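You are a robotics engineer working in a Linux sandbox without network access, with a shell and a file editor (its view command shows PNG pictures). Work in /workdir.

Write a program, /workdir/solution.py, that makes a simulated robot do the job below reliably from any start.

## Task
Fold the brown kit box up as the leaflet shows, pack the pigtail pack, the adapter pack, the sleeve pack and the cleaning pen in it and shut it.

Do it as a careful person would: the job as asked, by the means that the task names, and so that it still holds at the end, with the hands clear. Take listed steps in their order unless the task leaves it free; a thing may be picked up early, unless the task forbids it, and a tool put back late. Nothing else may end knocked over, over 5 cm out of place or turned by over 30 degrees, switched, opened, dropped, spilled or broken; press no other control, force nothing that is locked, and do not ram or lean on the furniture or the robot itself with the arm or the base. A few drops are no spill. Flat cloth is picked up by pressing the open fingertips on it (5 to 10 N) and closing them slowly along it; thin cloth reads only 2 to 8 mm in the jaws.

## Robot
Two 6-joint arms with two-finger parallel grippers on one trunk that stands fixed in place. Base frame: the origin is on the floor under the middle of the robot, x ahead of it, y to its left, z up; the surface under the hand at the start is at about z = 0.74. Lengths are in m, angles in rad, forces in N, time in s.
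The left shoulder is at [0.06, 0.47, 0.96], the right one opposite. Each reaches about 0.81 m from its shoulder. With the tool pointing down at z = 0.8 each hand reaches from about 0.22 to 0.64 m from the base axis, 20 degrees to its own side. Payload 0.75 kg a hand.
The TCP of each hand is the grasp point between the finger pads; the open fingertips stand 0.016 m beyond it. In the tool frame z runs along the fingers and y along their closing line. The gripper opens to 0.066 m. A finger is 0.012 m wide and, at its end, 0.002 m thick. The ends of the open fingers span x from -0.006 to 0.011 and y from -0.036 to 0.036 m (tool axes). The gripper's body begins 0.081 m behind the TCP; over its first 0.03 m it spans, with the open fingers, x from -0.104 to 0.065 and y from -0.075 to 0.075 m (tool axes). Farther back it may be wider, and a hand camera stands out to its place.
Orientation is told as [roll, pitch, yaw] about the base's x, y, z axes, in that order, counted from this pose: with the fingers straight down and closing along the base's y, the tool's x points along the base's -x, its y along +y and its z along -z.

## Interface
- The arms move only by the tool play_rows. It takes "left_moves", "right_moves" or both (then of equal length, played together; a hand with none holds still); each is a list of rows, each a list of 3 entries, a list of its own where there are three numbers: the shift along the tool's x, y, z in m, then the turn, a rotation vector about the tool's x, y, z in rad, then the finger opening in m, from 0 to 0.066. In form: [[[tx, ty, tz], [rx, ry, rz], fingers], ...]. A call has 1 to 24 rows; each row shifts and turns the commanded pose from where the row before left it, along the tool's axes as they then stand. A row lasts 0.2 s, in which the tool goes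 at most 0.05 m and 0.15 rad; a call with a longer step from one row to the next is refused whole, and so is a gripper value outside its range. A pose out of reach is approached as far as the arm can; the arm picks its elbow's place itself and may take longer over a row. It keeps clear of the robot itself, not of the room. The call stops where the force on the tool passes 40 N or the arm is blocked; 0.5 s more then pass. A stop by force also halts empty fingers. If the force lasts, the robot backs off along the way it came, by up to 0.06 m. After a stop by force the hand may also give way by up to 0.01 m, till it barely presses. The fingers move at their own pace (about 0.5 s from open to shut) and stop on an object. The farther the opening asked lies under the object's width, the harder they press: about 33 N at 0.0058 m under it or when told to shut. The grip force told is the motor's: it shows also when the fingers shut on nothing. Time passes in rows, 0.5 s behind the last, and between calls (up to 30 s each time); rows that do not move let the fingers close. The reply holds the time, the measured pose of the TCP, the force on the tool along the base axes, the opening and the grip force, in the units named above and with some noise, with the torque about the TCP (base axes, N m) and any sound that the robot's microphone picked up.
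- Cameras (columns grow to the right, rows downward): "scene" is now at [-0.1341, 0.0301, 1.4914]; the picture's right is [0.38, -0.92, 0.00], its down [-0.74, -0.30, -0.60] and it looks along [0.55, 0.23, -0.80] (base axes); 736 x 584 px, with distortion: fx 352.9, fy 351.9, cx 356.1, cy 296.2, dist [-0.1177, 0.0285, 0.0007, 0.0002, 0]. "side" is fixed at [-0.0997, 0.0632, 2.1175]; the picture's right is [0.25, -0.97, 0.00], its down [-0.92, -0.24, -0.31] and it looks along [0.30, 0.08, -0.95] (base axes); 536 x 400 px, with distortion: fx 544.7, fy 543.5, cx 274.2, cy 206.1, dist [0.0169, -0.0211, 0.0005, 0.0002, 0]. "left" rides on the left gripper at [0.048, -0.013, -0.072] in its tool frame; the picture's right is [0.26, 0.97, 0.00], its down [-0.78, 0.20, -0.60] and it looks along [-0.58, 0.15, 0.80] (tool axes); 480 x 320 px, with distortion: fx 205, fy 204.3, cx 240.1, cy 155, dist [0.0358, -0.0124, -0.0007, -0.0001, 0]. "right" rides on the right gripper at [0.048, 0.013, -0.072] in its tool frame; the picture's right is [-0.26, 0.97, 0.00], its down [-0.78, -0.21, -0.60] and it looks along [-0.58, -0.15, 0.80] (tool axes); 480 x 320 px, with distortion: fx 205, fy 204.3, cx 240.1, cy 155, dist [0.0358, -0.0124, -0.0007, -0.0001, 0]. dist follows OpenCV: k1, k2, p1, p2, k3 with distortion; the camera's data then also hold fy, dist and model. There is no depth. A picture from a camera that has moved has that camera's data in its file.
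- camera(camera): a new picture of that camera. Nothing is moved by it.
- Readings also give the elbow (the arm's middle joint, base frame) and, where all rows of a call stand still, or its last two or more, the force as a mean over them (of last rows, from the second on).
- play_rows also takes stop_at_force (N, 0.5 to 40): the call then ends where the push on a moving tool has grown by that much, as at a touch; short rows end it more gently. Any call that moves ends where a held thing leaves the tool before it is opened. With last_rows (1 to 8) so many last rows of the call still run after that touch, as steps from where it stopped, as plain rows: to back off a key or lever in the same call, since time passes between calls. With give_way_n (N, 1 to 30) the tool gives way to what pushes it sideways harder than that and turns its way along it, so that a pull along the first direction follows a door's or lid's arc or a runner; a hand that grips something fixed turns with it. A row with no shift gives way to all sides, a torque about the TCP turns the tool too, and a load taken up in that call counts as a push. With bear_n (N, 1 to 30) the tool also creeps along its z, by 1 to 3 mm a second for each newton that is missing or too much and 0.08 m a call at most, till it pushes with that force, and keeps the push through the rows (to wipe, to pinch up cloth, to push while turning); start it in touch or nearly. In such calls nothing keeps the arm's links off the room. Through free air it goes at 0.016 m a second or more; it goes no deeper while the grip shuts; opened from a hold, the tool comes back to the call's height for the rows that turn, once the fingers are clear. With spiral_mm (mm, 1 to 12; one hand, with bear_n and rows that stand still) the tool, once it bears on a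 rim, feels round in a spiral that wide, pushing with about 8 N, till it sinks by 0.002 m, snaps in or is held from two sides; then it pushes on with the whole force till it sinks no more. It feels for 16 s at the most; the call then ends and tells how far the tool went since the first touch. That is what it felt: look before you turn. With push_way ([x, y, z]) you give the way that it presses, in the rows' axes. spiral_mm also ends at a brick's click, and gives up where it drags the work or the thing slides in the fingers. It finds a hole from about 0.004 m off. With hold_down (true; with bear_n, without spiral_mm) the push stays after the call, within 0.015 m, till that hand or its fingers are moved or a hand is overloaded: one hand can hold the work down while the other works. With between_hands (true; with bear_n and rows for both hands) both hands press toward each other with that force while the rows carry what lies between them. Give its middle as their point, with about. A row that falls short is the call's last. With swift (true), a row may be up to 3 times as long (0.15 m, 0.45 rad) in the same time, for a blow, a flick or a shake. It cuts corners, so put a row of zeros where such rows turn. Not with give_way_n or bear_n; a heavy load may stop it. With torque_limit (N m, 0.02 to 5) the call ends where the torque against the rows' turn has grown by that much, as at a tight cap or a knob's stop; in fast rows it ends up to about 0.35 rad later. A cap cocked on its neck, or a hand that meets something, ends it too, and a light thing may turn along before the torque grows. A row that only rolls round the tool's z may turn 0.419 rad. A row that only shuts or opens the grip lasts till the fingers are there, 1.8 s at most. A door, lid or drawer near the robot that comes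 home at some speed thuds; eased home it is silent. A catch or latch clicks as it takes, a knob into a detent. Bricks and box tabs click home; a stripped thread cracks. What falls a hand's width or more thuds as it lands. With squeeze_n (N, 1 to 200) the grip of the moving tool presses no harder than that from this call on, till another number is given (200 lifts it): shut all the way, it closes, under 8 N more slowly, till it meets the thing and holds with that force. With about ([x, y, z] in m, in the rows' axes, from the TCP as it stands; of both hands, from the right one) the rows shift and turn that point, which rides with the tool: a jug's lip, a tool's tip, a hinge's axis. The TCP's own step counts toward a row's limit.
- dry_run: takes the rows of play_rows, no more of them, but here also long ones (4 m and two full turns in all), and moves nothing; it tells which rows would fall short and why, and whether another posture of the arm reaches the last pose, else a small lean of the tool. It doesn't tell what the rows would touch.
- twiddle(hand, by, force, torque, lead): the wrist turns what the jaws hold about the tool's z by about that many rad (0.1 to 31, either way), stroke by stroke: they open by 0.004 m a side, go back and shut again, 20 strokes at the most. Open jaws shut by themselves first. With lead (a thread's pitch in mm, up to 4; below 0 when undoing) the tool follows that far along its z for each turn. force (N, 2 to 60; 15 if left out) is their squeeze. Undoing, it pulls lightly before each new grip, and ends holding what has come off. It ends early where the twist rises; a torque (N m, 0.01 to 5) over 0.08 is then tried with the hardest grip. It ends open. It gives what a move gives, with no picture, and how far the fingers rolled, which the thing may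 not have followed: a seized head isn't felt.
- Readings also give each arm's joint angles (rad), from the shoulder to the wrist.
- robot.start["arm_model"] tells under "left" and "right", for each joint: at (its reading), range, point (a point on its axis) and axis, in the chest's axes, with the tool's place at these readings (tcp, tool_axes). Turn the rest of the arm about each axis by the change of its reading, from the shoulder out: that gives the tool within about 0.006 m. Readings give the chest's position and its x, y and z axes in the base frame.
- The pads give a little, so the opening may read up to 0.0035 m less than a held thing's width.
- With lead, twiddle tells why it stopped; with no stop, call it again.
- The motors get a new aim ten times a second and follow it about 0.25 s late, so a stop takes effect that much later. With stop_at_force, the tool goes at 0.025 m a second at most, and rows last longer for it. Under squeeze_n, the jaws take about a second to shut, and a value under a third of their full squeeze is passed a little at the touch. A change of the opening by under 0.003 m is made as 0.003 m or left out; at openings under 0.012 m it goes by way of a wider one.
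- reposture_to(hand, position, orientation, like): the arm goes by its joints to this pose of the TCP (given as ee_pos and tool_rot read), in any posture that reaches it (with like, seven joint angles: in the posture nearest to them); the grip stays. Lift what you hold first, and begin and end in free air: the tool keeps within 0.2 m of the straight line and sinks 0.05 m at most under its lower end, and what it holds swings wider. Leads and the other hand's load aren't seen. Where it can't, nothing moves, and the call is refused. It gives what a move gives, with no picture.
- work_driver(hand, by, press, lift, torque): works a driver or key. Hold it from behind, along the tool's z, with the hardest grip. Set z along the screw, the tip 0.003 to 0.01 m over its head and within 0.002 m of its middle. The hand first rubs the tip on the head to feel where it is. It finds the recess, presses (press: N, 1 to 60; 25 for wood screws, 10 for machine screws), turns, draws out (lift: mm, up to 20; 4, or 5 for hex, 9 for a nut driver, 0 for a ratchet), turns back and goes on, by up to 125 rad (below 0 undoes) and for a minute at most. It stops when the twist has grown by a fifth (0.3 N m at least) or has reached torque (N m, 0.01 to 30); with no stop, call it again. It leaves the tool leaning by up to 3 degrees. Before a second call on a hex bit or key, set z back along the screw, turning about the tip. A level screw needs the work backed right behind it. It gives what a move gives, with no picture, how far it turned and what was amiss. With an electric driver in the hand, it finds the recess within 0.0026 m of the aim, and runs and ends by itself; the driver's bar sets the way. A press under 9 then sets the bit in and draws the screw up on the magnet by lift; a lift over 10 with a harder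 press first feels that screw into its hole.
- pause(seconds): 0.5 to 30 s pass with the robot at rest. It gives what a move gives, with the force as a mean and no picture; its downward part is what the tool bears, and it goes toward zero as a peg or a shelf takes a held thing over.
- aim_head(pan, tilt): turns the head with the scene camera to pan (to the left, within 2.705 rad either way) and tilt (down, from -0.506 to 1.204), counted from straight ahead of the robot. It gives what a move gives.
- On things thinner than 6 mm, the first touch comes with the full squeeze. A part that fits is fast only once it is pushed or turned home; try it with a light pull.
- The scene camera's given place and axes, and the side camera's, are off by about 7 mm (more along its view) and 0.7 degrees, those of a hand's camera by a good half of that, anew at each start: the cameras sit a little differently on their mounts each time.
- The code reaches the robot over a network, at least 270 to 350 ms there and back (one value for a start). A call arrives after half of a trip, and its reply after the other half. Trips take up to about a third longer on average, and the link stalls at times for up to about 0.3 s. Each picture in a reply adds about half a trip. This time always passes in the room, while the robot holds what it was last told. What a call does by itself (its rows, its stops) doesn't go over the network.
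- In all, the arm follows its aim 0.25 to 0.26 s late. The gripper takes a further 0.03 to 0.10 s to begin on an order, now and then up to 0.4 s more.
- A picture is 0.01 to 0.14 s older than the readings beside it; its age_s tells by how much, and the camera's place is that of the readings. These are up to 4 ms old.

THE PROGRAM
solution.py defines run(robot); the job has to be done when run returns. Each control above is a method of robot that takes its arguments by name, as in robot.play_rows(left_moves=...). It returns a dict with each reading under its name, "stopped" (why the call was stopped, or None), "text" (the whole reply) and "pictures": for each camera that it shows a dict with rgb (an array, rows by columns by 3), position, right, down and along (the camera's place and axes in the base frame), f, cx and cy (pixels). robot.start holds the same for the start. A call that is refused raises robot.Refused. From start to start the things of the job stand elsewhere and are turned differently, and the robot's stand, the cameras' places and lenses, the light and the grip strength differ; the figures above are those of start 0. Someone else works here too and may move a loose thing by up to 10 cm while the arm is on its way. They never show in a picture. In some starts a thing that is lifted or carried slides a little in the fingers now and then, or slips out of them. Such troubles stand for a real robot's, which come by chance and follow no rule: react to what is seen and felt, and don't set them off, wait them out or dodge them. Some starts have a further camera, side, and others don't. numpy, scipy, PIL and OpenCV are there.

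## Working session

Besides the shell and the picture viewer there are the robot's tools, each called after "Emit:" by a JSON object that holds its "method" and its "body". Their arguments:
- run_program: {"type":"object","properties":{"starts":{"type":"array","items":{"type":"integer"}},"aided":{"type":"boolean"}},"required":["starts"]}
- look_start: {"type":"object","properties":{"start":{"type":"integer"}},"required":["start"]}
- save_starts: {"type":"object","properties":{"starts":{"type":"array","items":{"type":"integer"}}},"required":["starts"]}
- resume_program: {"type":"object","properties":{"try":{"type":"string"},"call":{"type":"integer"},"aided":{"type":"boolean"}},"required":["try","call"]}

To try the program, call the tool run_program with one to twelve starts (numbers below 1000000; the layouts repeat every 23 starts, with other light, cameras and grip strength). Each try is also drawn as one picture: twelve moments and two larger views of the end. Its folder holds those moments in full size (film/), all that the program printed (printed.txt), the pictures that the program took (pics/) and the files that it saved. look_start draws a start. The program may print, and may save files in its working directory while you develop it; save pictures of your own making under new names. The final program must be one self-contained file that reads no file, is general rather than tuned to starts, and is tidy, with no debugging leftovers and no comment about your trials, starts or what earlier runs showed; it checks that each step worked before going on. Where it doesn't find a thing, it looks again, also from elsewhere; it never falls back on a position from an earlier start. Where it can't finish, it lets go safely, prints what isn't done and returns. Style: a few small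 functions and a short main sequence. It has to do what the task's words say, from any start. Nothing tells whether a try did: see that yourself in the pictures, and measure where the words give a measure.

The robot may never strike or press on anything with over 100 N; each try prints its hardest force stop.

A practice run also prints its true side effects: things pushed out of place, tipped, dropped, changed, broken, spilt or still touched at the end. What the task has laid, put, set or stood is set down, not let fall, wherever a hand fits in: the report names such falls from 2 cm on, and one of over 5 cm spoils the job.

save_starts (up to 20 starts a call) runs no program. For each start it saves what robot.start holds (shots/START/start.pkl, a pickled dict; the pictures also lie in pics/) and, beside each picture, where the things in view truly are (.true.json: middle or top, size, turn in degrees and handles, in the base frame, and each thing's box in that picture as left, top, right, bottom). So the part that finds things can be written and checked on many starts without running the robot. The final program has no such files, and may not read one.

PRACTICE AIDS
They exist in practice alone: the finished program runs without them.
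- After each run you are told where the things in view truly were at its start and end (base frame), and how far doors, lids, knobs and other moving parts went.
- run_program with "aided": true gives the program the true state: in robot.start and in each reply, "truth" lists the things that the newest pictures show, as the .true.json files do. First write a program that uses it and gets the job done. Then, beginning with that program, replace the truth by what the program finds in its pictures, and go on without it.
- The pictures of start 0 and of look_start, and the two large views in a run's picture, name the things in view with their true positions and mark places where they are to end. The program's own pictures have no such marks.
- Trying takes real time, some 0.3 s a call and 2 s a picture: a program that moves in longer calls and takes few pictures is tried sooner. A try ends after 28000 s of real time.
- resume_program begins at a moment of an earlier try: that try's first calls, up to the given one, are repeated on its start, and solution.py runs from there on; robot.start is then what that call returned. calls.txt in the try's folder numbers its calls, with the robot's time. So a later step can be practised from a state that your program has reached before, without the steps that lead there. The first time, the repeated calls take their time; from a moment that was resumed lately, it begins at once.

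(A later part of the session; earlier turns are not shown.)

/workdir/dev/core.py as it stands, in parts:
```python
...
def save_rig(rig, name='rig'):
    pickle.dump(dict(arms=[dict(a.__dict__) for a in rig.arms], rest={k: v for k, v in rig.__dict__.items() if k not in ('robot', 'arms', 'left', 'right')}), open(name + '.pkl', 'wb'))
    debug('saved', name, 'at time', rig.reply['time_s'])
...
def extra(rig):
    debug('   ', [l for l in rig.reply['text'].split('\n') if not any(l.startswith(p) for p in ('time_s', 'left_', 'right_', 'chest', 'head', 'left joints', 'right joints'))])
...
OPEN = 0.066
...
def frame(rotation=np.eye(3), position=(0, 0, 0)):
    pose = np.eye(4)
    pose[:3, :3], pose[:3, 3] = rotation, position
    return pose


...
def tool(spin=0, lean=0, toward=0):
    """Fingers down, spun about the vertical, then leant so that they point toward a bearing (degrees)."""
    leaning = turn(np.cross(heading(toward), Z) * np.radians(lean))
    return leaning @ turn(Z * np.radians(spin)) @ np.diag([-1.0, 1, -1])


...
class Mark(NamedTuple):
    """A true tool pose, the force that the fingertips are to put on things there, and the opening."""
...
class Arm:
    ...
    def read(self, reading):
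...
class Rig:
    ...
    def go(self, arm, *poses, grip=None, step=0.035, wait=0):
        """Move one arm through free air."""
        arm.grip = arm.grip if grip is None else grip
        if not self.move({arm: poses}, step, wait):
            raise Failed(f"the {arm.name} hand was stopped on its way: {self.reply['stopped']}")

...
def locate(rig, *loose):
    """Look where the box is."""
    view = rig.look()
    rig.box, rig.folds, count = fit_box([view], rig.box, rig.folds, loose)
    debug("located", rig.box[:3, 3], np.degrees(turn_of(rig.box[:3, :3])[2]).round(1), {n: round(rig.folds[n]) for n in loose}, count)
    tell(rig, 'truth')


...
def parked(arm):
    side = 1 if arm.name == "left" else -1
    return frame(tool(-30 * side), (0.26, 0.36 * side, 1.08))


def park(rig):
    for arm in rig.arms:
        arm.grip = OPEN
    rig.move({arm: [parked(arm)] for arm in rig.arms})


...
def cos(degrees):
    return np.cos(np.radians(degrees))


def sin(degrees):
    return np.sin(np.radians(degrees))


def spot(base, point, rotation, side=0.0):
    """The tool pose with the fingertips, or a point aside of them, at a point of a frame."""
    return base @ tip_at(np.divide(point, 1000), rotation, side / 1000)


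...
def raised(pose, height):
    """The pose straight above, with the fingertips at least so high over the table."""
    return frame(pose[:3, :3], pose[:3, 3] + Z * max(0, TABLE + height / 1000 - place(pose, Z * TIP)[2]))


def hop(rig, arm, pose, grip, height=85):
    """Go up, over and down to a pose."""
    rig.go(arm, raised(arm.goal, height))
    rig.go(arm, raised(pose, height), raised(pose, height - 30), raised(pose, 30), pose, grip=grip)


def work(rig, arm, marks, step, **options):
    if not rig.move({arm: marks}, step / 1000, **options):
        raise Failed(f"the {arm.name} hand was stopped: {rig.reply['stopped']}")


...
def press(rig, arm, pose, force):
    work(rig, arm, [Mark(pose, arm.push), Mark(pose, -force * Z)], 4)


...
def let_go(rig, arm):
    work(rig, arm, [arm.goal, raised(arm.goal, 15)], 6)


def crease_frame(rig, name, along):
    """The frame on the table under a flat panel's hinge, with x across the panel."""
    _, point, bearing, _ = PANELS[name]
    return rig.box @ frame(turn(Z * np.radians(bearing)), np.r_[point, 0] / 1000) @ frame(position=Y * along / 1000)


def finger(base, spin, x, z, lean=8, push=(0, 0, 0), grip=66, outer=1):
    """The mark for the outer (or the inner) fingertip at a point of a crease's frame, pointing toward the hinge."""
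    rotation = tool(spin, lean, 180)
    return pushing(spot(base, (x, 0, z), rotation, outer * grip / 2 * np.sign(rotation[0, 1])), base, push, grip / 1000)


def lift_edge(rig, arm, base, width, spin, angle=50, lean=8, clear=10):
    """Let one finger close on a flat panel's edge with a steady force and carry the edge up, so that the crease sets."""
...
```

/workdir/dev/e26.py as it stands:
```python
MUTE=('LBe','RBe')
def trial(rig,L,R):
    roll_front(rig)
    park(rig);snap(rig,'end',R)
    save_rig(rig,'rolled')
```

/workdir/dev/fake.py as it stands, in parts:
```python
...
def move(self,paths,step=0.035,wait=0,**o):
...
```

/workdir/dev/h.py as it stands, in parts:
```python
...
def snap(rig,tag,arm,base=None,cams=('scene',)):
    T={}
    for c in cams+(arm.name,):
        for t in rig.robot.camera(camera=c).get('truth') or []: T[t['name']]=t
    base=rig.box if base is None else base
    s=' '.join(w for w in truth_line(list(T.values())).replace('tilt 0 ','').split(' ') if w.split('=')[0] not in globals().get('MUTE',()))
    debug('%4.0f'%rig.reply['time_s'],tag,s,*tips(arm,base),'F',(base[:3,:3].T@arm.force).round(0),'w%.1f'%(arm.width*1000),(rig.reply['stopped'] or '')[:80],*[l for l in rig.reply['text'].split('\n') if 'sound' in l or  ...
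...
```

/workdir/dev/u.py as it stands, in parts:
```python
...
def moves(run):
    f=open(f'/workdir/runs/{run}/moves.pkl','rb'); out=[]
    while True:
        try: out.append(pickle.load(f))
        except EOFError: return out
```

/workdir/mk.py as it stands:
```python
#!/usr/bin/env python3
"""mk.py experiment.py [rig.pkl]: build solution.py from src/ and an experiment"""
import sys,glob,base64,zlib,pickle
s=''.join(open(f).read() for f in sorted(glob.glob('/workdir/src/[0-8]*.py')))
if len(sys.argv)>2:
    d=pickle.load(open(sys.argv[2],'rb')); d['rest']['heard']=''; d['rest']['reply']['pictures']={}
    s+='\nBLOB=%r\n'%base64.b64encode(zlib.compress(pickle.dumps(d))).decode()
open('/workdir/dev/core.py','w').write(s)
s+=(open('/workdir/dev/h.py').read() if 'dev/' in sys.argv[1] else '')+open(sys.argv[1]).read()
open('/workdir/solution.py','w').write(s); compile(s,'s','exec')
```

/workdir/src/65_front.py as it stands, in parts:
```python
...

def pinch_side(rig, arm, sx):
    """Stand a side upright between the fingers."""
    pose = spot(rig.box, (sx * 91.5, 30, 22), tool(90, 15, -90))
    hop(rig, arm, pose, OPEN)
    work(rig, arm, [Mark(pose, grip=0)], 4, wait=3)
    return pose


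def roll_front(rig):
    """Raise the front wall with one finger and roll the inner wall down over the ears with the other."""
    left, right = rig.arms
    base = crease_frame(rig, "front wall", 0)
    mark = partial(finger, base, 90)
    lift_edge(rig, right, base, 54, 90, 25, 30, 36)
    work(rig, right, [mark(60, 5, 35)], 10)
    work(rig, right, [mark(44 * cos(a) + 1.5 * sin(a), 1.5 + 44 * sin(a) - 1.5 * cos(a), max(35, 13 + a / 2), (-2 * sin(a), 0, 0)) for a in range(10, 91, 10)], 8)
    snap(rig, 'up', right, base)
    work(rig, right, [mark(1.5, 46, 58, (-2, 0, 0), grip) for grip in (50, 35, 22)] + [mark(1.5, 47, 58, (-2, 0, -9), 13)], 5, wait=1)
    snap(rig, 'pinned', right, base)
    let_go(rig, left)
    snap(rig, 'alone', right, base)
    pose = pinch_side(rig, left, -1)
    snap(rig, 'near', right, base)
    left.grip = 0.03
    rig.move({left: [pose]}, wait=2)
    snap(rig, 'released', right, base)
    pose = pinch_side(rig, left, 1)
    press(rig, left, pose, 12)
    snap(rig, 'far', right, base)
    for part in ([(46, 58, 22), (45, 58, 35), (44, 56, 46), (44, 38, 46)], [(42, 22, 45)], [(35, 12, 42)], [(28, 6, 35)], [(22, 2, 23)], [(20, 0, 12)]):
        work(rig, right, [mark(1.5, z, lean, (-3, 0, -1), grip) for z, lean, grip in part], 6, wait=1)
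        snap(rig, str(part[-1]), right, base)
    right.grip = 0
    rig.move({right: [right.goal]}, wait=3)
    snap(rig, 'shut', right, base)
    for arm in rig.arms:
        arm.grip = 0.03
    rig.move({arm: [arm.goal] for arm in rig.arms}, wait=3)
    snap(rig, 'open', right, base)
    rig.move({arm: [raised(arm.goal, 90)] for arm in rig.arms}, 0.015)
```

```bash
cd /workdir; ls runs/055_start7/pics | tr '\n' ' '; cat dev/sheet.py; cat src/45_box.py
```

```text
223_scene.json 223_scene.png 224_right.json 224_right.png 227_scene.json 227_scene.png 228_right.json 228_right.png 233_scene.json 233_scene.png 234_right.json 234_right.png 236_scene.json 236_scene.png 237_right.json 237_right.png 239_scene.json 239_scene.png 240_right.json 240_right.png 244_scene.json 244_scene.png 245_right.json 245_right.png 247_scene.json 247_scene.png 248_right.json 248_right.png 253_scene.json 253_scene.png 254_right.json 254_right.png 256_scene.json 256_scene.png 257_right.json 257_right.png 259_scene.json 259_scene.png 260_right.json 260_right.png 262_scene.json 262_scene.png 263_right.json 263_right.png 265_scene.json 265_scene.png 266_right.json 266_right.png 268_scene.json 268_scene.png 269_right.json 269_right.png 271_scene.json 271_scene.png 272_right.json 272_right.png 274_scene.json 274_scene.png 275_right.json 275_right.png 277_scene.json 277_scene.png 278_right.json 278_right.png 281_scene.json 281_scene.png 282_right.json 282_right.png import sys,glob,cv2
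from u import grid
run=glob.glob('/workdir/runs/%s*'%sys.argv[1])[0]
ims=[]
for a in sys.argv[3:]:
    n,*crop=a.split(':')
    f=glob.glob(f'{run}/pics/{n}*.png') or glob.glob(f'{run}/film/{n}*.png'); im=cv2.imread(f[0])
    if crop:
        x,y,w,h=map(int,crop[0].split(',')); im=cv2.resize(im[y:y+h,x:x+w],(480,int(480*h/w)),interpolation=cv2.INTER_CUBIC)
    ims.append(im)
cv2.imwrite('/workdir/dev/a.png',grid(ims,int(sys.argv[2])))


# ---------------------------------------------------------------- the box as it is folded

def both(half):
    return half + [(-x, y) for x, y in half[::-1]]


def flat_panels():
    """Each panel's parent, a point of its hinge, the bearing in which it lies from there and its corners, in mm."""
    panels = {
        "floor": (None, (0, 0), 0, both([(91.5, -91.5), (91.5, 91.5)])),
        "front wall": ("floor", (0, -91.5), -90, both([(91.5, -144.5), (91.5, -91.5)])),
        "wall top": ("front wall", (0, -144.5), -90, both([(87, -151.4), (88, -144.5)])),
        "inner wall": ("wall top", (0, -151.4), -90, both([(87, -201.5), (87, -151.4)])),
        "back wall": ("floor", (0, 91.6), 90, both([(91.5, 91.5), (91.5, 144.5)])),
        "lid": ("back wall", (0, 144.5), 90, both([(87.3, 144.5), (87.3, 318.3)])),
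        "flap": ("lid", (0, 318.3), 90, both([(84, 318.3), (72, 362.5)]))}
    ear = np.array([(94.5, 88), (143, 88), (143, 127), (133, 147), (94.5, 147)])
    wing = np.array([(87.3, 150), (98, 154), (108, 162), (118, 175), (130.5, 200), (130.5, 295), (87.3, 308)])
    for name, s in (("near", -1), ("far", 1)):
        corners = np.array([(91.5, -88), (144.7, -88), (144.7, 88), (91.5, 88)])
        panels[name + " side"] = ("floor", (91.5 * s, 0), 90 - 90 * s, corners * (s, 1))
        panels[name + " front ear"] = (name + " side", (118 * s, -88.2), -90, ear * (s, -1))
        panels[name + " back ear"] = (name + " side", (118 * s, 88.2), 90, ear * (s, 1))
        panels[name + " wing"] = ("lid", (87.3 * s, 245), 90 - 90 * s, wing * (s, 1))
    return panels


def slab(corners):
    """A panel's corners on both faces, and pairs of points along its rims, each a small step apart."""
    rim = [(a + s * unit(b - a), a + (s + 1) * unit(b - a)) for a, b in zip(np.array(corners), np.roll(corners, -1, 0))
           for s in np.arange(3, np.linalg.norm(b - a) - 2.5, 4)]
    return [np.vstack([np.insert(np.array(points, float), 2, z, axis=-1) for z in (0, 3)]) / 1000 for points in (corners, rim)]


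PANELS = flat_panels()
SLABS = {name: slab(panel[3]) for name, panel in PANELS.items()}


def panel_poses(box, folds):
    """Where each panel is, given the folds' angles in degrees."""
    poses = {None: box}
    for name, (parent, point, bearing, _) in PANELS.items():
        poses[name] = poses[parent] @ hinge(heading(bearing - 90), np.r_[point, 1.5] / 1000, np.radians(folds.get(name, 0)))
    return poses


def draw_box(view, box, folds):
    """The pixels that the box covers."""
    mask, poses = np.zeros(view.brown.shape, np.uint8), panel_poses(box, folds)
    for name, (corners, _) in SLABS.items():
        cv2.fillConvexPoly(mask, cv2.convexHull((16 * view.project(place(poses[name], corners))).astype(np.int32)), 1, shift=4)
    return mask.astype(np.float32)


def match_outline(view, box, folds, reach):
    """For each panel, the points of it on the box's outline, where they truly show, and the outline's normals there."""
    mask, poses, offsets, matches = draw_box(view, box, folds), panel_poses(box, folds), np.arange(-reach, reach + 0.1, 0.5), {}
    for name, (corners, rim) in SLABS.items():
        pixels, ahead = view.project(place(poses[name], rim)).transpose(1, 0, 2)
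        across = unit(ahead - pixels)[:, ::-1] * (1, -1)
        hull = view.project(place(poses[name], corners))
        across *= np.sign(((pixels - hull.mean(0)) * across).sum(1, keepdims=True))
        outermost = ((hull - pixels[:, None]) * across[:, None]).sum(2).max(1) < 0.1
        free = outermost & (sample(mask, pixels + 2.5 * across, 1) + sample(mask, pixels + 5 * across, 1) == 0)
        line, side = pixels[:, None] + offsets[:, None] * across[:, None], 1.5 * across[:, None]
        step = sample(view.brown, line - side) - sample(view.brown, line + side)
        step[sample(view.hidden, line - side, 1) + sample(view.hidden, line + side, 1) > 0] = 0
        clear, offset = peak(step, offsets, 0.06)
        matches[name] = np.c_[rim[:, 0], pixels + offset[:, None] * across, across][free & clear]
    return matches


def fit_box(views, box, folds, loose, reaches=(10, 6, 3, 2)):
    """Fit the box's place and the loose folds to its outline; also tells how many points of the outline fit."""
    def unpack(x):
        return box @ frame(turn(Z * x[2]), (x[0], x[1], 0)), {**folds, **{n: folds.get(n, 0) + a for n, a in zip(loose, x[3:])}}

    def residuals(x):
        poses = panel_poses(*unpack(x))
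        return np.concatenate([misses(view, np.linalg.solve(poses[name], view.pose), found)
                               for view, match in zip(views, matches) for name, found in match.items() if len(found)] + [x / spread])

    spread = np.r_[0.02, 0.02, 0.1, [10] * len(loose)]
    x = np.zeros(len(spread))
    for reach in reaches:
        matches = [match_outline(view, *unpack(x), reach) for view in views]
        fit = least_squares(residuals, x, x_scale=spread, loss="soft_l1" if reach > 5 else "cauchy", f_scale=max(reach / 6, 0.5))
        x = fit.x
    return *unpack(x), int((np.abs(fit.fun[:-len(x)]) < 1).sum())


def locate(rig, *loose):
    """Look where the box is."""
    view = rig.look()
    rig.box, rig.folds, count = fit_box([view], rig.box, rig.folds, loose)
    debug("located", rig.box[:3, 3], np.degrees(turn_of(rig.box[:3, :3])[2]).round(1), {n: round(rig.folds[n]) for n in loose}, count)
    tell(rig, 'truth')
```

```bash
cd /workdir; python3 dev/sheet.py 055 3 254 263 269 272 275 278 274:280,180,240,160 277:280,180,240,160 281:280,180,240,160
```

```text
(no output)
```

View /workdir/dev/a.png

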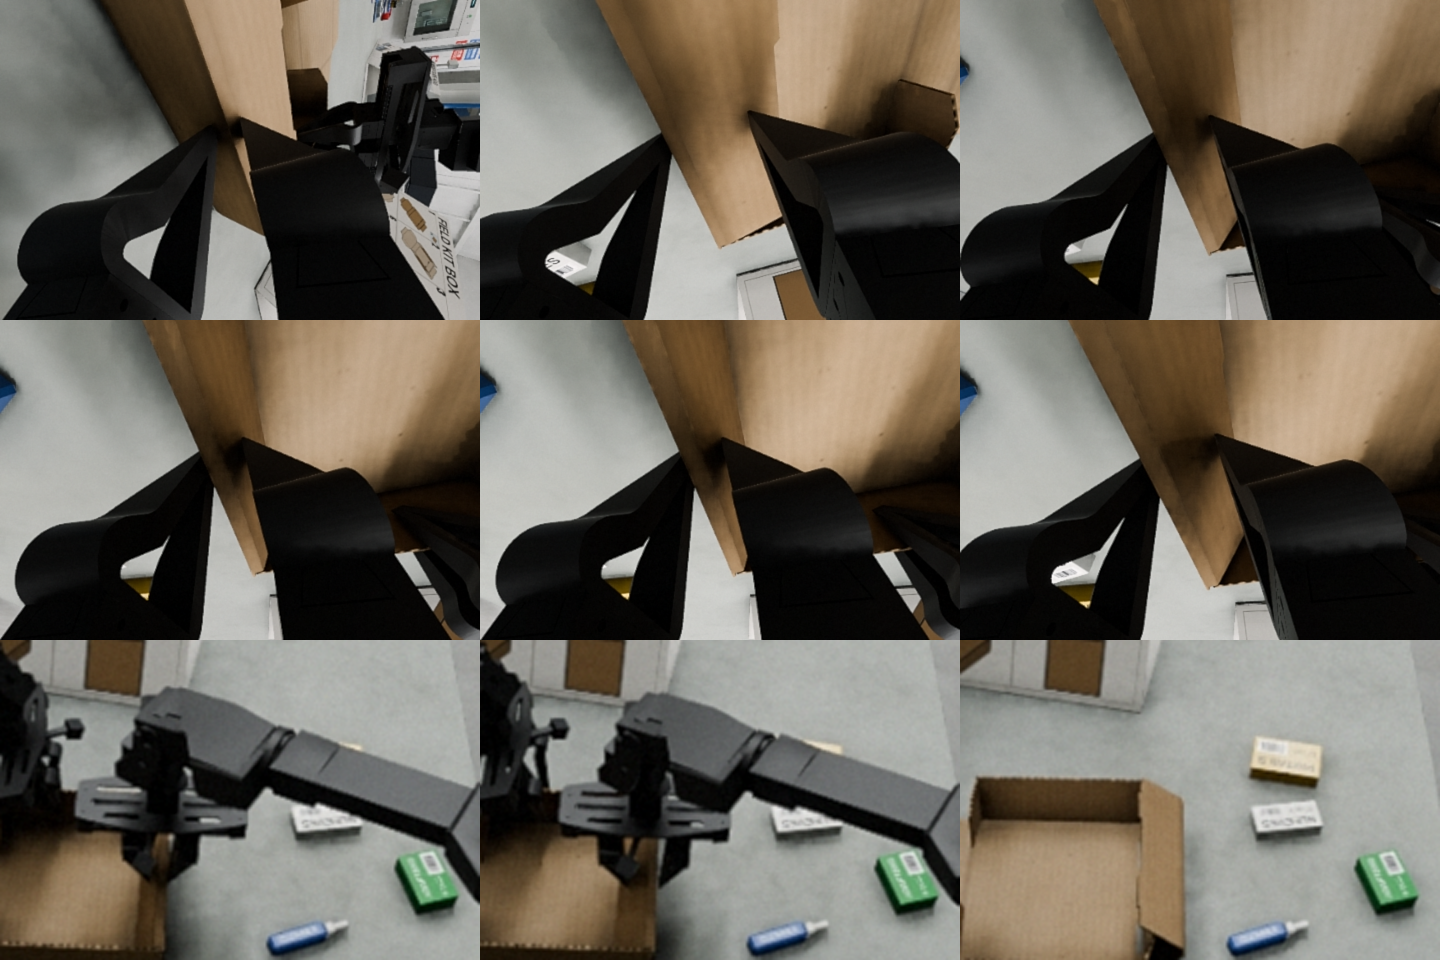

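```bash
cd /workdir; python3 - <<'E'
import cv2,glob
im=cv2.imread('runs/055_start7/pics/281_scene.png')
c=cv2.resize(im[220:380,230:430],None,fx=5,fy=5,interpolation=cv2.INTER_CUBIC)
cv2.imwrite('dev/a.png',c)
print(glob.glob('runs/055_start7/film/*'))
E
```

```text
['runs/055_start7/film/08_415s.png', 'runs/055_start7/film/07_411s.png', 'runs/055_start7/film/04_382s.png', 'runs/055_start7/film/09_420s.png', 'runs/055_start7/film/00_290s.png', 'runs/055_start7/film/10_426s.png', 'runs/055_start7/film/11_434s.png', 'runs/055_start7/film/01_326s.png', 'runs/055_start7/film/06_404s.png', 'runs/055_start7/film/05_393s.png', 'runs/055_start7/film/02_364s.png', 'runs/055_start7/film/03_370s.png']
```

View /workdir/dev/a.png

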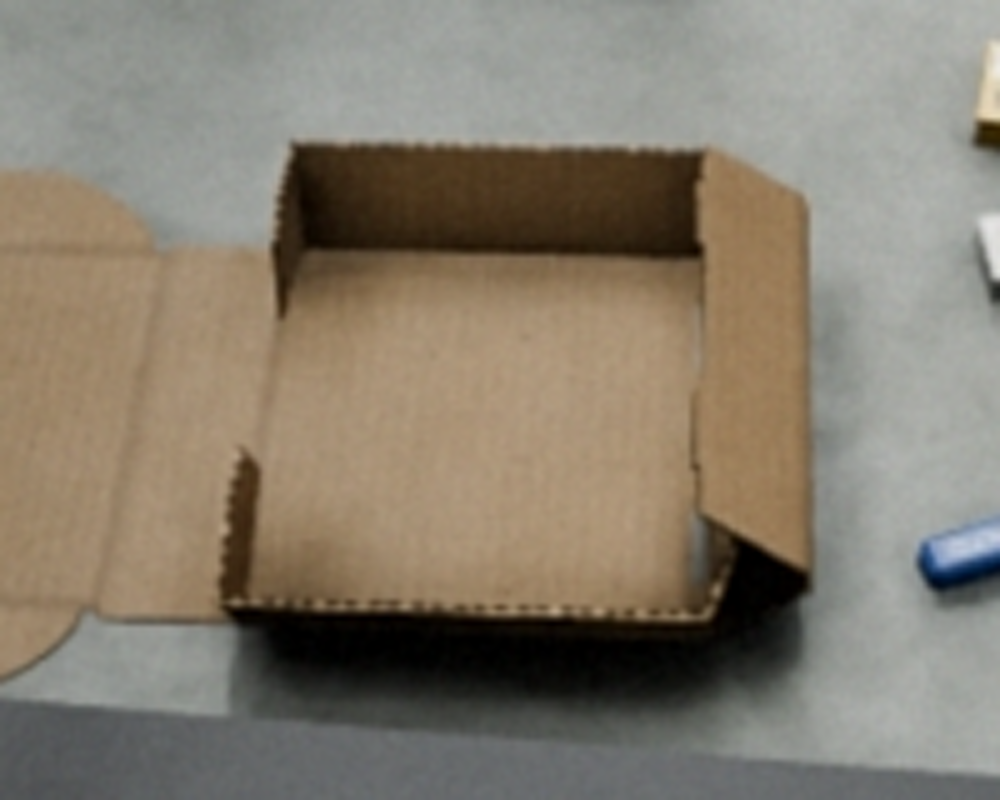

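```bash
cd /workdir; python3 - <<'E'
s=open('src/65_front.py').read()
i=s.index('def pinch_side')
s=s[:i]+'''def pinch_side(rig, arm, sx):
    """Stand a side upright between the fingers."""
    pose = spot(rig.box, (sx * 91.5, 30, 22), tool(90, 15, -90))
    hop(rig, arm, pose, OPEN)
    work(rig, arm, [Mark(pose, grip=0)], 4, wait=3)
    arm.grip = 0.03
    rig.move({arm: [pose]}, wait=2)


def roll_front(rig):
    """Raise the front wall and pin its top with one hand; with the other, stand the sides up and roll the inner wall in."""
    left, right = rig.arms
    base = crease_frame(rig, "front wall", -15)
    mark = partial(finger, base, 90)
    lift_edge(rig, right, base, 54, 90, 25, 30, 36)
    work(rig, right, [mark(60, 5, 35)], 10)
    work(rig, right, [mark(44 * cos(a) + 1.5 * sin(a), 1.5 + 44 * sin(a) - 1.5 * cos(a), max(35, 13 + a / 2), (-2 * sin(a), 0, 0)) for a in range(10, 91, 10)], 8)
    work(rig, right, [mark(1.5, 46, 58, (-2, 0, 0), grip) for grip in (50, 35, 22)] + [mark(1.5, 47, 58, (-2, 0, -9), 13)], 5, wait=1)
    snap(rig, 'pinned', right, base)
    let_go(rig, left)
    for sx in (-1, 1):
        pinch_side(rig, left, sx)
        snap(rig, 'side', right, base)
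    base = crease_frame(rig, "front wall", 40)

    def on_inner_wall(b, grip, force=3.5, gap=0):
        x, z = -6.9 - 38 * cos(b) - (1.5 + gap) * sin(b), 54.5 - 38 * sin(b) + (1.5 + gap) * cos(b)
        return finger(base, 90, x, z, np.interp(b, (0, 60), (-30, -20)), (force * sin(b), 0, -force * cos(b) - b / 30), grip, -1)

    hop(rig, left, on_inner_wall(0, 56, 0, 20).pose, 0.056, 100)
    work(rig, left, [on_inner_wall(b, 56) for b in (0, 15, 30)], 6)
    snap(rig, '30', left, base)
    work(rig, left, [on_inner_wall(b, grip) for b, grip in ((45, 54), (62, 44))], 6)
    snap(rig, '62', left, base)
    work(rig, left, [on_inner_wall(90, 22, 0)._replace(grip=0.012)], 3, wait=3)
    snap(rig, 'home', left, base)
    for grip in (0.018, 0.022, 0.026, 0.04):
        left.grip = grip
        rig.move({left: [left.goal]}, wait=2)
        snap(rig, 'ease', left, base)
    rig.go(left, raised(left.goal, 100), parked(left), step=0.02)
    snap(rig, 'left gone', right, base)
    right.grip = 0.04
    rig.go(right, mark(15, 60, 58, grip=40), step=0.008)
    snap(rig, 'free', right, base)
    rig.go(right, raised(right.goal, 100))
'''
open('src/65_front.py','w').write(s)
E
./mk.py dev/e26.py dev/near7.pkl; cat dev/fake.py; python3 dev/fake.py | tail -5
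```

```text
#!/usr/bin/env python3
"""run solution.py without a robot: only plans, and tells the closest approach to joint limits and to the platform"""
import sys,os,numpy as np
os.makedirs('/tmp/fake',exist_ok=True); os.chdir('/tmp/fake')
G={'__name__':'s'}; exec(compile(open('/workdir/solution.py').read(),'solution.py','exec'),G)
rows=[0]
def move(self,paths,step=0.035,wait=0,**o):
    n=0
    for arm,marks in paths.items():
        arm.sq=o.get("squeeze_n",getattr(arm,"sq",200)); plan=arm.plan(marks,step); n=max(n,len(plan)); worst=9
        for q,p,g in plan:
            arm.row(q,p,g); c=arm.solve(arm.command,q)
            worst=min(worst,-1 if c is None else (np.ptp(arm.limits,axis=1)/2-np.abs(c-arm.limits.mean(1))).min())
        if worst<0.005: print('LIMIT',arm.name,round(worst,3),arm.goal[:3,3].round(3),sys._getframe(2).f_code.co_name,sys._getframe(2).f_lineno)
        arm.q=arm.aim; arm.width=.056 if arm.grip==0 and getattr(arm,"sq",200)<100 else arm.grip
    rows[0]+=n+wait+4; self.reply=dict(self.reply,stopped=None)
    return True
G['Rig'].move=move; G['Rig'].settle=lambda *a:None
class Robot:
    def __getattr__(s,n): return lambda **k:{}
for n in ('tell','locate','save_rig','debug','say','snap','ang')+tuple(sys.argv[1:]): G[n]=lambda *a,**k:None
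G['run'](Robot()); print('ok, about %d s'%(rows[0]*.2))
ok, about 69 s
```

Emit:
{"method": "resume_program", "body": {"try": "054_start7", "call": 173, "aided": true}}

```text
start 7: the program ran to its end; ended at 443 s after 64 calls; force stops 0; side effects: none; picture: runs/056_start7/film.png
truly, at the start (base frame, m): brown kit box middle [0.398, 0.134, 0.741], turned 4.0 degrees; pigtail pack middle [0.546, -0.128, 0.75], turned 83.0 degrees; brown kit box inside top [0.398, 0.136, 0.743], turned 4.0 degrees; adapter pack middle [0.391, -0.226, 0.751], turned 18.0 degrees; sleeve pack middle [0.463, -0.126, 0.749], turned 102.0 degrees; cleaning pen middle [0.318, -0.105, 0.749], turned -67.0 degrees; brown kit box left side middle [0.28, 0.125, 0.741], turned to 0.0 degrees (shut 90.0, open 0.0); brown kit box inner wall middle [0.411, -0.043, 0.741], turned to -0.0 degrees (shut 90.0, open 0.0); brown kit box left back ear middle [0.271, 0.242, 0.741], turned to 0.0 degrees (shut 90.0, open 0.0); brown kit box back wall middle [0.389, 0.252, 0.741], turned to -0.0 degrees (shut 90.0, open 0.0); brown kit box left front ear middle [0.289, 0.008, 0.741], turned to -0.0 degrees (shut 90.0, open 0.0); brown kit box wall top middle [0.409, -0.013, 0.741], turned to -0.0 degrees (shut 90.0, open 0.0); brown kit box front wall middle [0.407, 0.016, 0.741], turned to -0.0 degrees (shut 90.0, open 0.0); brown kit box right side middle [0.515, 0.143, 0.741], turned to 0.0 degrees (shut 90.0, open 0.0); brown kit box right back ear middle [0.506, 0.261, 0.741], turned to 0.0 degrees (shut 90.0, open 0.0); brown kit box left lid wing middle [0.272, 0.36, 0.741], turned to 0.0 degrees (shut 90.0, open 0.0)
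truly, at the end (base frame, m): brown kit box middle [0.362, 0.134, 0.742], turned 0.0 degrees; pigtail pack middle [0.546, -0.128, 0.75], turned 83.0 degrees; brown kit box inside top [0.362, 0.136, 0.743], turned 0.0 degrees; adapter pack middle [0.391, -0.226, 0.751], turned 18.0 degrees; sleeve pack middle [0.463, -0.126, 0.749], turned 102.0 degrees; cleaning pen middle [0.318, -0.105, 0.749], turned -67.0 degrees; brown kit box left back ear middle [0.289, 0.221, 0.776], turned to 92.1 degrees (shut 90.0, open 0.0); brown kit box left lid wing middle [0.253, 0.368, 0.742], turned to 0.0 degrees (shut 90.0, open 0.0); brown kit box lid middle [0.361, 0.365, 0.741], turned to 0.0 degrees (shut 90.0, open 0.0); brown kit box back wall middle [0.361, 0.252, 0.742], turned to -0.0 degrees (shut 90.0, open 0.0); brown kit box lid flap middle [0.36, 0.474, 0.742], turned to 0.1 degrees (shut 90.0, open 0.0); brown kit box right back ear middle [0.433, 0.222, 0.776], turned to 91.9 degrees (shut 90.0, open 0.0); brown kit box left side middle [0.262, 0.134, 0.767], turned to 71.6 degrees (shut 90.0, open 0.0); brown kit box right lid wing middle [0.468, 0.369, 0.742], turned to 0.0 degrees (shut 90.0, open 0.0); brown kit box right side middle [0.462, 0.135, 0.767], turned to 71.6 degrees (shut 90.0, open 0.0); brown kit box inner wall middle [0.362, 0.032, 0.804], turned to 40.9 degrees (shut 90.0, open 0.0)
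truly, parts that move: brown kit box left side turns from 90 (shut) to 0 (open) degrees: 0 at the start, 0 to 90 on the way, 71.6 at the end; brown kit box inner wall turns from 90 (shut) to 0 (open) degrees: -0 at the start, -0 to 76.1 on the way, 40.9 at the end; brown kit box left back ear turns from 90 (shut) to 0 (open) degrees: 0 at the start, 0 to 92.3 on the way, 92.1 at the end; brown kit box back wall turns from 90 (shut) to 0 (open) degrees: -0 at the start, -1.3 to -0 on the way, -0 at the end; brown kit box left front ear turns from 90 (shut) to 0 (open) degrees: -0 at the start, -0 to 110.4 on the way, 73 at the end; brown kit box wall top turns from 90 (shut) to 0 (open) degrees: -0 at the start, -0 to 96.3 on the way, 54.1 at the end; brown kit box front wall turns from 90 (shut) to 0 (open) degrees: -0 at the start, -0 to 90.5 on the way, 50.7 at the end; brown kit box right side turns from 90 (shut) to 0 (open) degrees: 0 at the start, 0 to 90 on the way, 71.6 at the end
 365 edge box [0.353, 0.122, 0.741] yaw 3.0 | IW=9 WT=57 FW=5 LFe=61 RFe=64 Rs=66 Ls=68 [50.3 -3.8  2.7] [ 4.  -4.3 29.1] F [ 6. -1. -0.] w53.3 
 369 lifted True box [0.353, 0.122, 0.741] yaw 3.0 | IW=7 WT=45 FW=49 LFe=66 RFe=67 Rs=64 Ls=63 [34.3 -3.3 31.9] [-3.5 -4.2 53.8] F [ 3.  4. -5.] w43.7 
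 380 pinned box [0.353, 0.122, 0.741] yaw 3.0 | WT=52 FW=89 IW=5 LFe=109 RFe=109 Rs=65 Ls=64 [-0.6 -0.4 46.6] [-9.1 -0.5 59.7] F [ 0.  1. 14.] w15.6 
 393 side box [0.353, 0.122, 0.741] yaw 3.0 | WT=61 Ls=86 FW=88 IW=5 LFe=90 RFe=112 Rs=67 [ 0.1 -0.6 45.6] [-8.3 -0.6 58.7] F [ 1.  0. 14.] w15.6 
 402 side box [0.353, 0.123, 0.741] yaw 3.0 | WT=83 Rs=88 FW=86 IW=7 LFe=89 RFe=89 Ls=88 [ 1.3 -0.5 42.5] [-7.  -0.5 55.2] F [ 1.  0. 12.] w15.1 
 411 30 box [0.354, 0.121, 0.742] yaw 2.0 tilt 1 | WT=91 FW=87 IW=35 RFe=89 LFe=89 Rs=90 Ls=90 BW=-1 [10.8 -4.9 58. ] [-40.   -4.8  34.6] F [-8. -6.  5.] w55.9 
 413 62 box [0.356, 0.119, 0.743] yaw 1.0 tilt 1 | WT=96 RFe=90 FW=89 IW=60 LFe=90 Rs=90 Ls=90 BW=-1 [19.  -5.1 36. ] [-22.2  -4.8  20.9] F [-9. -5.  5.] w43.9 
 416 home box [0.359, 0.116, 0.741] yaw 0.0 | WT=89 RFe=90 FW=90 IW=72 LFe=90 Rs=89 Ls=89 [11.7 -2.1 30. ] [-14.   -1.3  21. ] F [-18. -12.  20.] w27.3 
 419 ease box [0.359, 0.115, 0.741] yaw 0.0 | WT=87 RFe=90 FW=90 IW=74 LFe=90 Rs=89 Ls=89 [12.1 -2.  29.9] [-13.4  -1.2  21.1] F [-9. -6.  2.] w27.0 
 422 ease box [0.361, 0.114, 0.741] yaw 1.0 | WT=86 RFe=90 FW=90 IW=76 LFe=90 Rs=89 Ls=89 [13.6  0.2 30.7] [-11.6   0.9  21.7] F [-3. -2.  0.] w26.8 
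 424 ease box [0.361, 0.114, 0.741] yaw 1.0 | WT=87 RFe=90 FW=90 IW=75 LFe=90 Rs=89 Ls=89 [14.2  0.5 31.2] [-11.7   0.9  21.8] F [-10.  -5.  -2.] w27.6 
 426 ease box [0.361, 0.114, 0.742] yaw 1.0 | WT=91 RFe=90 FW=90 IW=66 LFe=90 Rs=89 Ls=89 [21.7  2.4 34.6] [-15.6   2.7  21. ] F [-3. -2. -1.] w39.8 
 434 left gone box [0.361, 0.114, 0.742] yaw 1.0 | WT=91 FW=90 IW=43 LFe=90 RFe=90 Ls=89 Rs=89 [  6.5 -51.3  40.2] [ -2.3 -51.1  53.4] F [ 2.  1. 12.] w15.9 
 437 free box [0.362, 0.134, 0.742] yaw 0.0 | IW=41 WT=54 FW=51 LFe=73 RFe=73 Ls=72 Rs=72 [ 15.4 -53.2  61.5] [ -5.7 -53.4  95.2] F [-6.  6. -5.] w39.8 
 442 end box [0.362, 0.134, 0.742] yaw 0.0 | Ls=72 Rs=72 IW=41 [-112.2 -501.9  322.3] [-141.7 -443.1  322.6] F [-0.  0. -4.] w65.8 
saved rolled at time 442.2
```

```bash
cd /workdir; python3 - <<'E'
s=open('src/65_front.py').read()
i=s.index('''    base = crease_frame(rig, "front wall", 40)''')
s=s[:i]+'''    save_rig(rig, 'pinned')
    roll_in(rig)


def roll_in(rig):
    left, right = rig.arms
    mark = partial(finger, crease_frame(rig, "front wall", -15), 90)
    base = crease_frame(rig, "front wall", 45)

    def on_inner_wall(b, grip, force=3.5, gap=0):
        r = np.interp(b, (0, 60), (40, 44))
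        x, z = -6.9 - r * cos(b) - (1.5 + gap) * sin(b), 54.5 - r * sin(b) + (1.5 + gap) * cos(b)
        return finger(base, 90, x, z, np.interp(b, (0, 60), (-30, -22)), (force * sin(b), 0, -force * cos(b) - 1), grip, -1)

    hop(rig, left, on_inner_wall(0, 58, 0, 20).pose, 0.058, 100)
    work(rig, left, [on_inner_wall(b, 58) for b in (0, 15, 30, 45)] + [on_inner_wall(64, 44)], 6)
    snap(rig, '64', left, base)
    work(rig, right, [mark(1.5, 47, 58, grip=13), mark(8, 50, 58, grip=30)], 5)
    snap(rig, 'right off', left, base)
    toward_wall = base[:3, :3] @ (cos(22), 0, sin(22))
    work(rig, left, [Mark(frame(position=0.008 * toward_wall) @ left.pose, 2 * Z, 0.01)], 3, wait=3)
    snap(rig, 'squeezed', left, base)
    work(rig, left, [Mark(left.goal, 6 * Z)], 3, wait=1)
    snap(rig, 'lifted', left, base)
    work(rig, left, [Mark(left.goal, -10 * Z)], 3, wait=1)
    snap(rig, 'pressed', left, base)
    for less in (2, 3, 3, 15):
        left.grip = left.width + less / 1000
        rig.move({left: [Mark(left.goal, -4 * Z)]}, wait=2)
        snap(rig, 'ease', left, base)
    rig.go(left, raised(left.goal, 100), parked(left), step=0.02)
    snap(rig, 'left gone', right, base)
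    rig.go(right, mark(25, 65, 58, grip=40), step=0.008)
    rig.go(right, raised(right.goal, 100))
'''
open('src/65_front.py','w').write(s)
E
./mk.py dev/e26.py dev/near7.pkl; python3 dev/fake.py | tail -5
```

```text
ok, about 74 s
```

Emit:
{"method": "resume_program", "body": {"try": "054_start7", "call": 173, "aided": true}}

```text
start 7: the program ran to its end; ended at 450 s after 68 calls; force stops 0; side effects: none; picture: runs/057_start7/film.png
truly, at the start (base frame, m): brown kit box middle [0.398, 0.134, 0.741], turned 4.0 degrees; pigtail pack middle [0.546, -0.128, 0.75], turned 83.0 degrees; brown kit box inside top [0.398, 0.136, 0.743], turned 4.0 degrees; adapter pack middle [0.391, -0.226, 0.751], turned 18.0 degrees; sleeve pack middle [0.463, -0.126, 0.749], turned 102.0 degrees; cleaning pen middle [0.318, -0.105, 0.749], turned -67.0 degrees; brown kit box left side middle [0.28, 0.125, 0.741], turned to 0.0 degrees (shut 90.0, open 0.0); brown kit box inner wall middle [0.411, -0.043, 0.741], turned to -0.0 degrees (shut 90.0, open 0.0); brown kit box left back ear middle [0.271, 0.242, 0.741], turned to 0.0 degrees (shut 90.0, open 0.0); brown kit box back wall middle [0.389, 0.252, 0.741], turned to -0.0 degrees (shut 90.0, open 0.0); brown kit box left front ear middle [0.289, 0.008, 0.741], turned to -0.0 degrees (shut 90.0, open 0.0); brown kit box wall top middle [0.409, -0.013, 0.741], turned to -0.0 degrees (shut 90.0, open 0.0); brown kit box front wall middle [0.407, 0.016, 0.741], turned to -0.0 degrees (shut 90.0, open 0.0); brown kit box right side middle [0.515, 0.143, 0.741], turned to 0.0 degrees (shut 90.0, open 0.0); brown kit box right back ear middle [0.506, 0.261, 0.741], turned to 0.0 degrees (shut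 90.0, open 0.0); brown kit box left lid wing middle [0.272, 0.36, 0.741], turned to 0.0 degrees (shut 90.0, open 0.0)
truly, at the end (base frame, m): brown kit box middle [0.354, 0.112, 0.742], turned 0.0 degrees; pigtail pack middle [0.546, -0.128, 0.75], turned 83.0 degrees; brown kit box inside top [0.354, 0.114, 0.743], turned 0.0 degrees; adapter pack middle [0.391, -0.226, 0.751], turned 18.0 degrees; sleeve pack middle [0.463, -0.126, 0.749], turned 102.0 degrees; cleaning pen middle [0.318, -0.105, 0.749], turned -67.0 degrees; brown kit box left lid wing middle [0.247, 0.347, 0.742], turned to 0.0 degrees (shut 90.0, open 0.0); brown kit box lid middle [0.355, 0.343, 0.741], turned to 0.0 degrees (shut 90.0, open 0.0); brown kit box left back ear middle [0.291, 0.2, 0.769], turned to 92.0 degrees (shut 90.0, open 0.0); brown kit box lid flap middle [0.355, 0.452, 0.742], turned to 0.1 degrees (shut 90.0, open 0.0); brown kit box back wall middle [0.354, 0.23, 0.742], turned to -0.0 degrees (shut 90.0, open 0.0); brown kit box right back ear middle [0.417, 0.199, 0.769], turned to 91.8 degrees (shut 90.0, open 0.0); brown kit box right lid wing middle [0.463, 0.346, 0.742], turned to 0.0 degrees (shut 90.0, open 0.0); brown kit box left side middle [0.262, 0.113, 0.768], turned to 88.6 degrees (shut 90.0, open 0.0); brown kit box right side middle [0.446, 0.112, 0.768], turned to 88.6 degrees (shut 90.0, open 0.0)
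truly, parts that move: brown kit box left side turns from 90 (shut) to 0 (open) degrees: 0 at the start, 0 to 90 on the way, 88.6 at the end; brown kit box inner wall turns from 90 (shut) to 0 (open) degrees: -0 at the start, -0 to 106.8 on the way, 101.2 at the end; brown kit box left back ear turns from 90 (shut) to 0 (open) degrees: 0 at the start, 0 to 92.3 on the way, 92 at the end; brown kit box back wall turns from 90 (shut) to 0 (open) degrees: -0 at the start, -0.5 to 3.9 on the way, -0 at the end; brown kit box left front ear turns from 90 (shut) to 0 (open) degrees: -0 at the start, -0 to 111 on the way, 89.6 at the end; brown kit box wall top turns from 90 (shut) to 0 (open) degrees: -0 at the start, -0 to 96.9 on the way, 77.9 at the end; brown kit box front wall turns from 90 (shut) to 0 (open) degrees: -0 at the start, -0 to 90.5 on the way, 89.6 at the end; brown kit box right side turns from 90 (shut) to 0 (open) degrees: 0 at the start, 0 to 90 on the way, 88.6 at the end
 365 edge box [0.352, 0.122, 0.741] yaw 3.0 | IW=9 WT=57 FW=5 LFe=61 RFe=64 Rs=66 Ls=68 [50.6 -3.7  3.1] [ 4.5 -4.2 29.2] F [ 9. -4. -0.] w53.0 
 369 lifted True box [0.353, 0.122, 0.741] yaw 3.0 | IW=7 WT=48 FW=48 LFe=66 RFe=66 Rs=65 Ls=64 [36.2 -3.6 31.1] [-3.  -4.3 53.6] F [ 5.  1. -5.] w45.2 
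 380 pinned box [0.353, 0.122, 0.741] yaw 3.0 | WT=53 FW=90 IW=5 LFe=110 RFe=110 Rs=66 Ls=65 [-1.  -0.6 46.6] [-9.3 -0.7 59.5] F [ 0.  2. 15.] w15.3 
 393 side box [0.353, 0.123, 0.741] yaw 3.0 | WT=60 Ls=87 FW=88 IW=4 LFe=90 RFe=113 Rs=67 [-0.3 -0.9 45.9] [-8.5 -0.9 58.6] F [ 1. -1. 14.] w15.1 
 401 side box [0.353, 0.123, 0.741] yaw 3.0 | WT=78 Rs=88 FW=87 IW=6 LFe=89 RFe=89 Ls=88 [ 0.8 -0.9 43.1] [-7.2 -0.9 55.4] F [ 1.  1. 13.] w14.6 
saved pinned at time 401.1
 411 64 box [0.355, 0.119, 0.742] yaw 1.0 | WT=97 RFe=90 FW=89 IW=62 LFe=90 Rs=90 Ls=90 [19.2 -5.3 33.6] [-22.   -4.6  16.8] F [-9. -5.  4.] w44.5 
 414 right off box [0.356, 0.112, 0.742] yaw 0.0 | WT=96 RFe=90 IW=56 FW=89 LFe=90 Rs=90 Ls=90 [20.6 -7.3 32. ] [-20.3  -6.4  15.4] F [-6. -4.  3.] w44.2 
 418 squeezed box [0.355, 0.11, 0.743] yaw 1.0 tilt 1 | WT=73 RFe=90 IW=107 FW=90 LFe=90 Rs=88 Ls=88 BW=1 [16.5 -5.6 33.7] [ 2.1 -5.1 27.8] F [-6. -4.  5.] w15.6 
 421 lifted box [0.359, 0.105, 0.748] yaw 2.0 tilt 4 | WT=73 RFe=90 FW=90 IW=107 LFe=90 Rs=88 Ls=88 BW=4 [19.4 -1.1 42.8] [ 5.8 -0.8 37.1] F [ 2.  3. -2.] w14.8 
 424 pressed box [0.352, 0.112, 0.742] yaw -1.0 | WT=75 RFe=90 IW=105 FW=90 LFe=90 Rs=89 Ls=89 [ 17.2 -12.5  31.4] [  2.5 -11.6  25.6] F [ 2.  0. 16.] w15.9 
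 426 ease box [0.354, 0.112, 0.742] yaw 0.0 | WT=78 RFe=90 IW=103 FW=90 LFe=90 Rs=89 Ls=89 [ 16.9 -10.8  31.3] [  0.8 -10.3  24.9] F [ 1.  2. -2.] w17.4 
 429 ease box [0.354, 0.112, 0.742] yaw 0.0 | WT=78 RFe=90 IW=101 FW=90 LFe=90 Rs=89 Ls=89 [19.  -9.2 32.4] [ 0.2 -8.6 24.8] F [ 5.  3. -3.] w20.3 
 431 ease box [0.354, 0.112, 0.742] yaw 0.0 | WT=78 RFe=90 IW=101 FW=90 LFe=90 Rs=89 Ls=89 [20.6 -9.1 34.1] [-1.1 -8.4 25.2] F [ 3.  2. -2.] w23.4 
 434 ease box [0.354, 0.112, 0.742] yaw 0.0 | WT=78 RFe=90 IW=101 FW=90 LFe=90 Rs=89 Ls=89 [27.  -8.5 37. ] [-8.4 -7.2 22.7] F [ 3.  3. -4.] w38.2 
 441 left gone box [0.354, 0.112, 0.742] yaw 0.0 | WT=78 FW=90 IW=101 LFe=90 RFe=90 Ls=89 Rs=89 [  9.3 -58.   55.4] [ -6.6 -58.2  81. ] F [-0.  1. -2.] w30.2 
 448 end box [0.354, 0.112, 0.742] yaw 0.0 | Ls=89 Rs=89 [-114.3 -502.8  323. ] [-143.9 -443.8  323.3] F [-0. -0. -4.] w66.0 
saved rolled at time 448.5
```

```bash
cd /workdir; cat src/05_debug.py dev/cp.sh; tail -32 runs/057_start7/calls.txt | cut -c1-220; grep -il "click" runs/*/calls.txt runs/*/printed.txt; ls runs/057_start7
```

```text
import pickle, os, time
import numpy as np
np.set_printoptions(suppress=True, linewidth=220, precision=4)
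def debug(*a): print(*a, flush=True)
def plain(o):
    if isinstance(o, (list, tuple)): return [plain(i) for i in o]
    if isinstance(o, dict): return {k: plain(v) for k, v in o.items()}
    if type(o).__name__ == 'View': return dict(view=1, rgb=o.rgb, pose=o.pose, arm=o.arm.name if o.arm else None, q=o.q, f=o.focus[0], fy=o.focus[1], cx=o.centre[0], cy=o.centre[1], dist=o.dist)
    if type(o).__name__ == 'Arm': return dict(o.__dict__)
    return o
def keep(name, o): pickle.dump(plain(o), open(name + '.pkl', 'wb'))
SHORT = {'left side':'Ls','right side':'Rs','left front ear':'LFe','right front ear':'RFe','left back ear':'LBe','right back ear':'RBe','front wall':'FW','wall top':'WT','inner wall':'IW','back wall':'BW','lid':'Lid','left lid wing':'Lw','right lid wing':'Rw','lid flap':'Fl'}
def truth_line(truth):
    out = []
    for t in truth or []:
        n = t['name'].replace('brown kit box', '').strip()
        if n == '': out.insert(0, 'box %s yaw %s tilt %s |' % (t['centre'], t['yaw'], t['tilt']))
        elif n in SHORT and abs(t['now']) > 0.6: out.append('%s=%.0f' % (SHORT[n], t['now']))
    return ' '.join(out)
def tell(rig, tag='', arm=None, cam='scene'):
    s = ''
    if cam:
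        r = rig.robot.camera(camera=cam); s = truth_line(r.get('truth'))
    if arm:
        inv = np.linalg.inv(rig.box)
        s += '  tip %s goal %s F %s w %.1f' % ((place(inv @ arm.pose, (0, 0, TIP)) * 1000).round(1), (place(inv @ arm.goal, (0, 0, TIP)) * 1000).round(1), (inv[:3, :3] @ arm.force).round(0), arm.width * 1000)
    snd = [l for l in rig.reply['text'].split('\n') if 'sound' in l or 'heard' in l or 'reach' in l]
    debug('%5.0f' % rig.reply['time_s'], tag, s, (rig.reply['stopped'] or '')[:90], *snd)
def save_rig(rig, name='rig'):
    pickle.dump(dict(arms=[dict(a.__dict__) for a in rig.arms], rest={k: v for k, v in rig.__dict__.items() if k not in ('robot', 'arms', 'left', 'right')}), open(name + '.pkl', 'wb'))
    debug('saved', name, 'at time', rig.reply['time_s'])
def load_rig(robot, blob):
    import base64, zlib
    d = pickle.loads(zlib.decompress(base64.b64decode(blob)))
    rig = Rig.__new__(Rig); rig.robot = robot; rig.folds = {}; rig.__dict__.update(d['rest'])
    rig.arms = [Arm.__new__(Arm) for _ in range(2)]
    for a, s in zip(rig.arms, d['arms']): a.__dict__.update(s)
    rig.left, rig.right = rig.arms
    for a in rig.arms:
        for k,n in (('bend',6),('trim',6),('push',3),('pushing',3)): a.__dict__.setdefault(k,np.zeros(n))
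    return rig
def log(rig, rows, options):
    with open('moves.pkl', 'ab') as f:
        pickle.dump(dict(box=rig.box, t=rig.reply['time_s'], stopped=rig.reply['stopped'], text=rig.reply['text'], options=options, n={k: len(v) for k, v in rows.items()}, arms={a.name: dict(q=a.q, aim=a.aim, slack=a.slack, push=a.push, command=a.command, force=a.force, pose=a.pose) for a in rig.arms}), f)
def extra(rig):
    debug('   ', [l for l in rig.reply['text'].split('\n') if not any(l.startswith(p) for p in ('time_s', 'left_', 'right_', 'chest', 'head', 'left joints', 'right joints'))])
#!/bin/bash
# cp.sh name : copy the newest run's rig and tell the call to resume at
d=$(ls -d /workdir/runs/* | tail -1); cp $d/$1.pkl /workdir/dev/$1${d##*start}.pkl
t=$(grep "saved $1 at" $d/printed.txt | awk '{print $5}'); echo $d; grep " $t s" $d/calls.txt
210 414.6 s camera
211 415.1 s camera
212 417.8 s play_rows
213 418.1 s camera
214 418.6 s camera
215 420.6 s play_rows
216 421.1 s camera
217 421.5 s camera
218 423.9 s play_rows
219 424.2 s camera
220 424.6 s camera
221 426.4 s play_rows
222 426.8 s camera
223 427.2 s camera
224 428.8 s play_rows
225 429.1 s camera
226 429.6 s camera
227 431.2 s play_rows
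228 431.5 s camera
229 431.9 s camera
230 433.7 s play_rows
231 434.0 s camera
232 434.4 s camera
233 440.2 s play_rows
234 441.4 s play_rows
235 441.9 s camera
236 442.3 s camera
237 444.1 s play_rows
238 445.1 s play_rows
239 448.5 s play_rows
240 448.8 s camera
241 449.3 s camera
calls.txt
film
film.png
moves.pkl
pics
pinned.pkl
printed.txt
rolled.pkl
solution.py
```

```bash
cd /workdir; python3 - <<'E'
import pickle
f=open('runs/057_start7/moves.pkl','rb')
while 1:
    try: d=pickle.load(f)
    except EOFError: break
    x=[l for l in d['text'].split('\n') if not any(l.startswith(p) for p in ('time_s', 'left_', 'right_', 'chest', 'head', 'left joints', 'right joints'))]
    print(d['t'],x)
E
dev/cp.sh rolled; dev/cp.sh pinned
```

```text
356.6 []
360.4 []
363.6 []
365.4 []
367.7 []
369.4 []
371.8 []
373.0 []
374.4 []
377.5 []
380.4 []
383.8 []
385.0 []
389.3 []
391.3 []
392.9 []
395.0 []
397.6 []
399.5 []
401.1 []
403.4 []
407.6 []
411.3 []
414.2 []
417.8 []
420.6 []
423.9 []
426.4 []
428.8 []
431.2 []
433.7 []
440.2 []
441.4 []
444.1 []
445.1 []
448.5 []
/workdir/runs/057_start7
239 448.5 s play_rows
/workdir/runs/057_start7
201 401.1 s play_rows
```

```bash
cd /workdir; cat > dev/e27.py <<'E'
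MUTE=('LBe','RBe')
def trial(rig,L,R):
    rig.folds.update({'near side':89,'far side':89,'near front ear':90,'far front ear':90,'front wall':90,'wall top':85,'inner wall':95})
    locate(rig)
    rot=tool(90,10,-90)
    hop(rig,L,spot(rig.box,(0,-85,66),rot),0,100); snap(rig,'over',L)
    for f in (6,12,18,25):
        press(rig,L,spot(rig.box,(0,-85,57),rot),f); snap(rig,str(f),L); extra(rig)
    work(rig,L,[L.goal,spot(rig.box,(0,-85,70),rot)],4); snap(rig,'off',L); extra(rig)
    park(rig); locate(rig)
    save_rig(rig,'tray')
E
./mk.py dev/e27.py dev/rolled7.pkl; python3 dev/fake.py extra| tail -5
```

```text
ok, about 20 s
```

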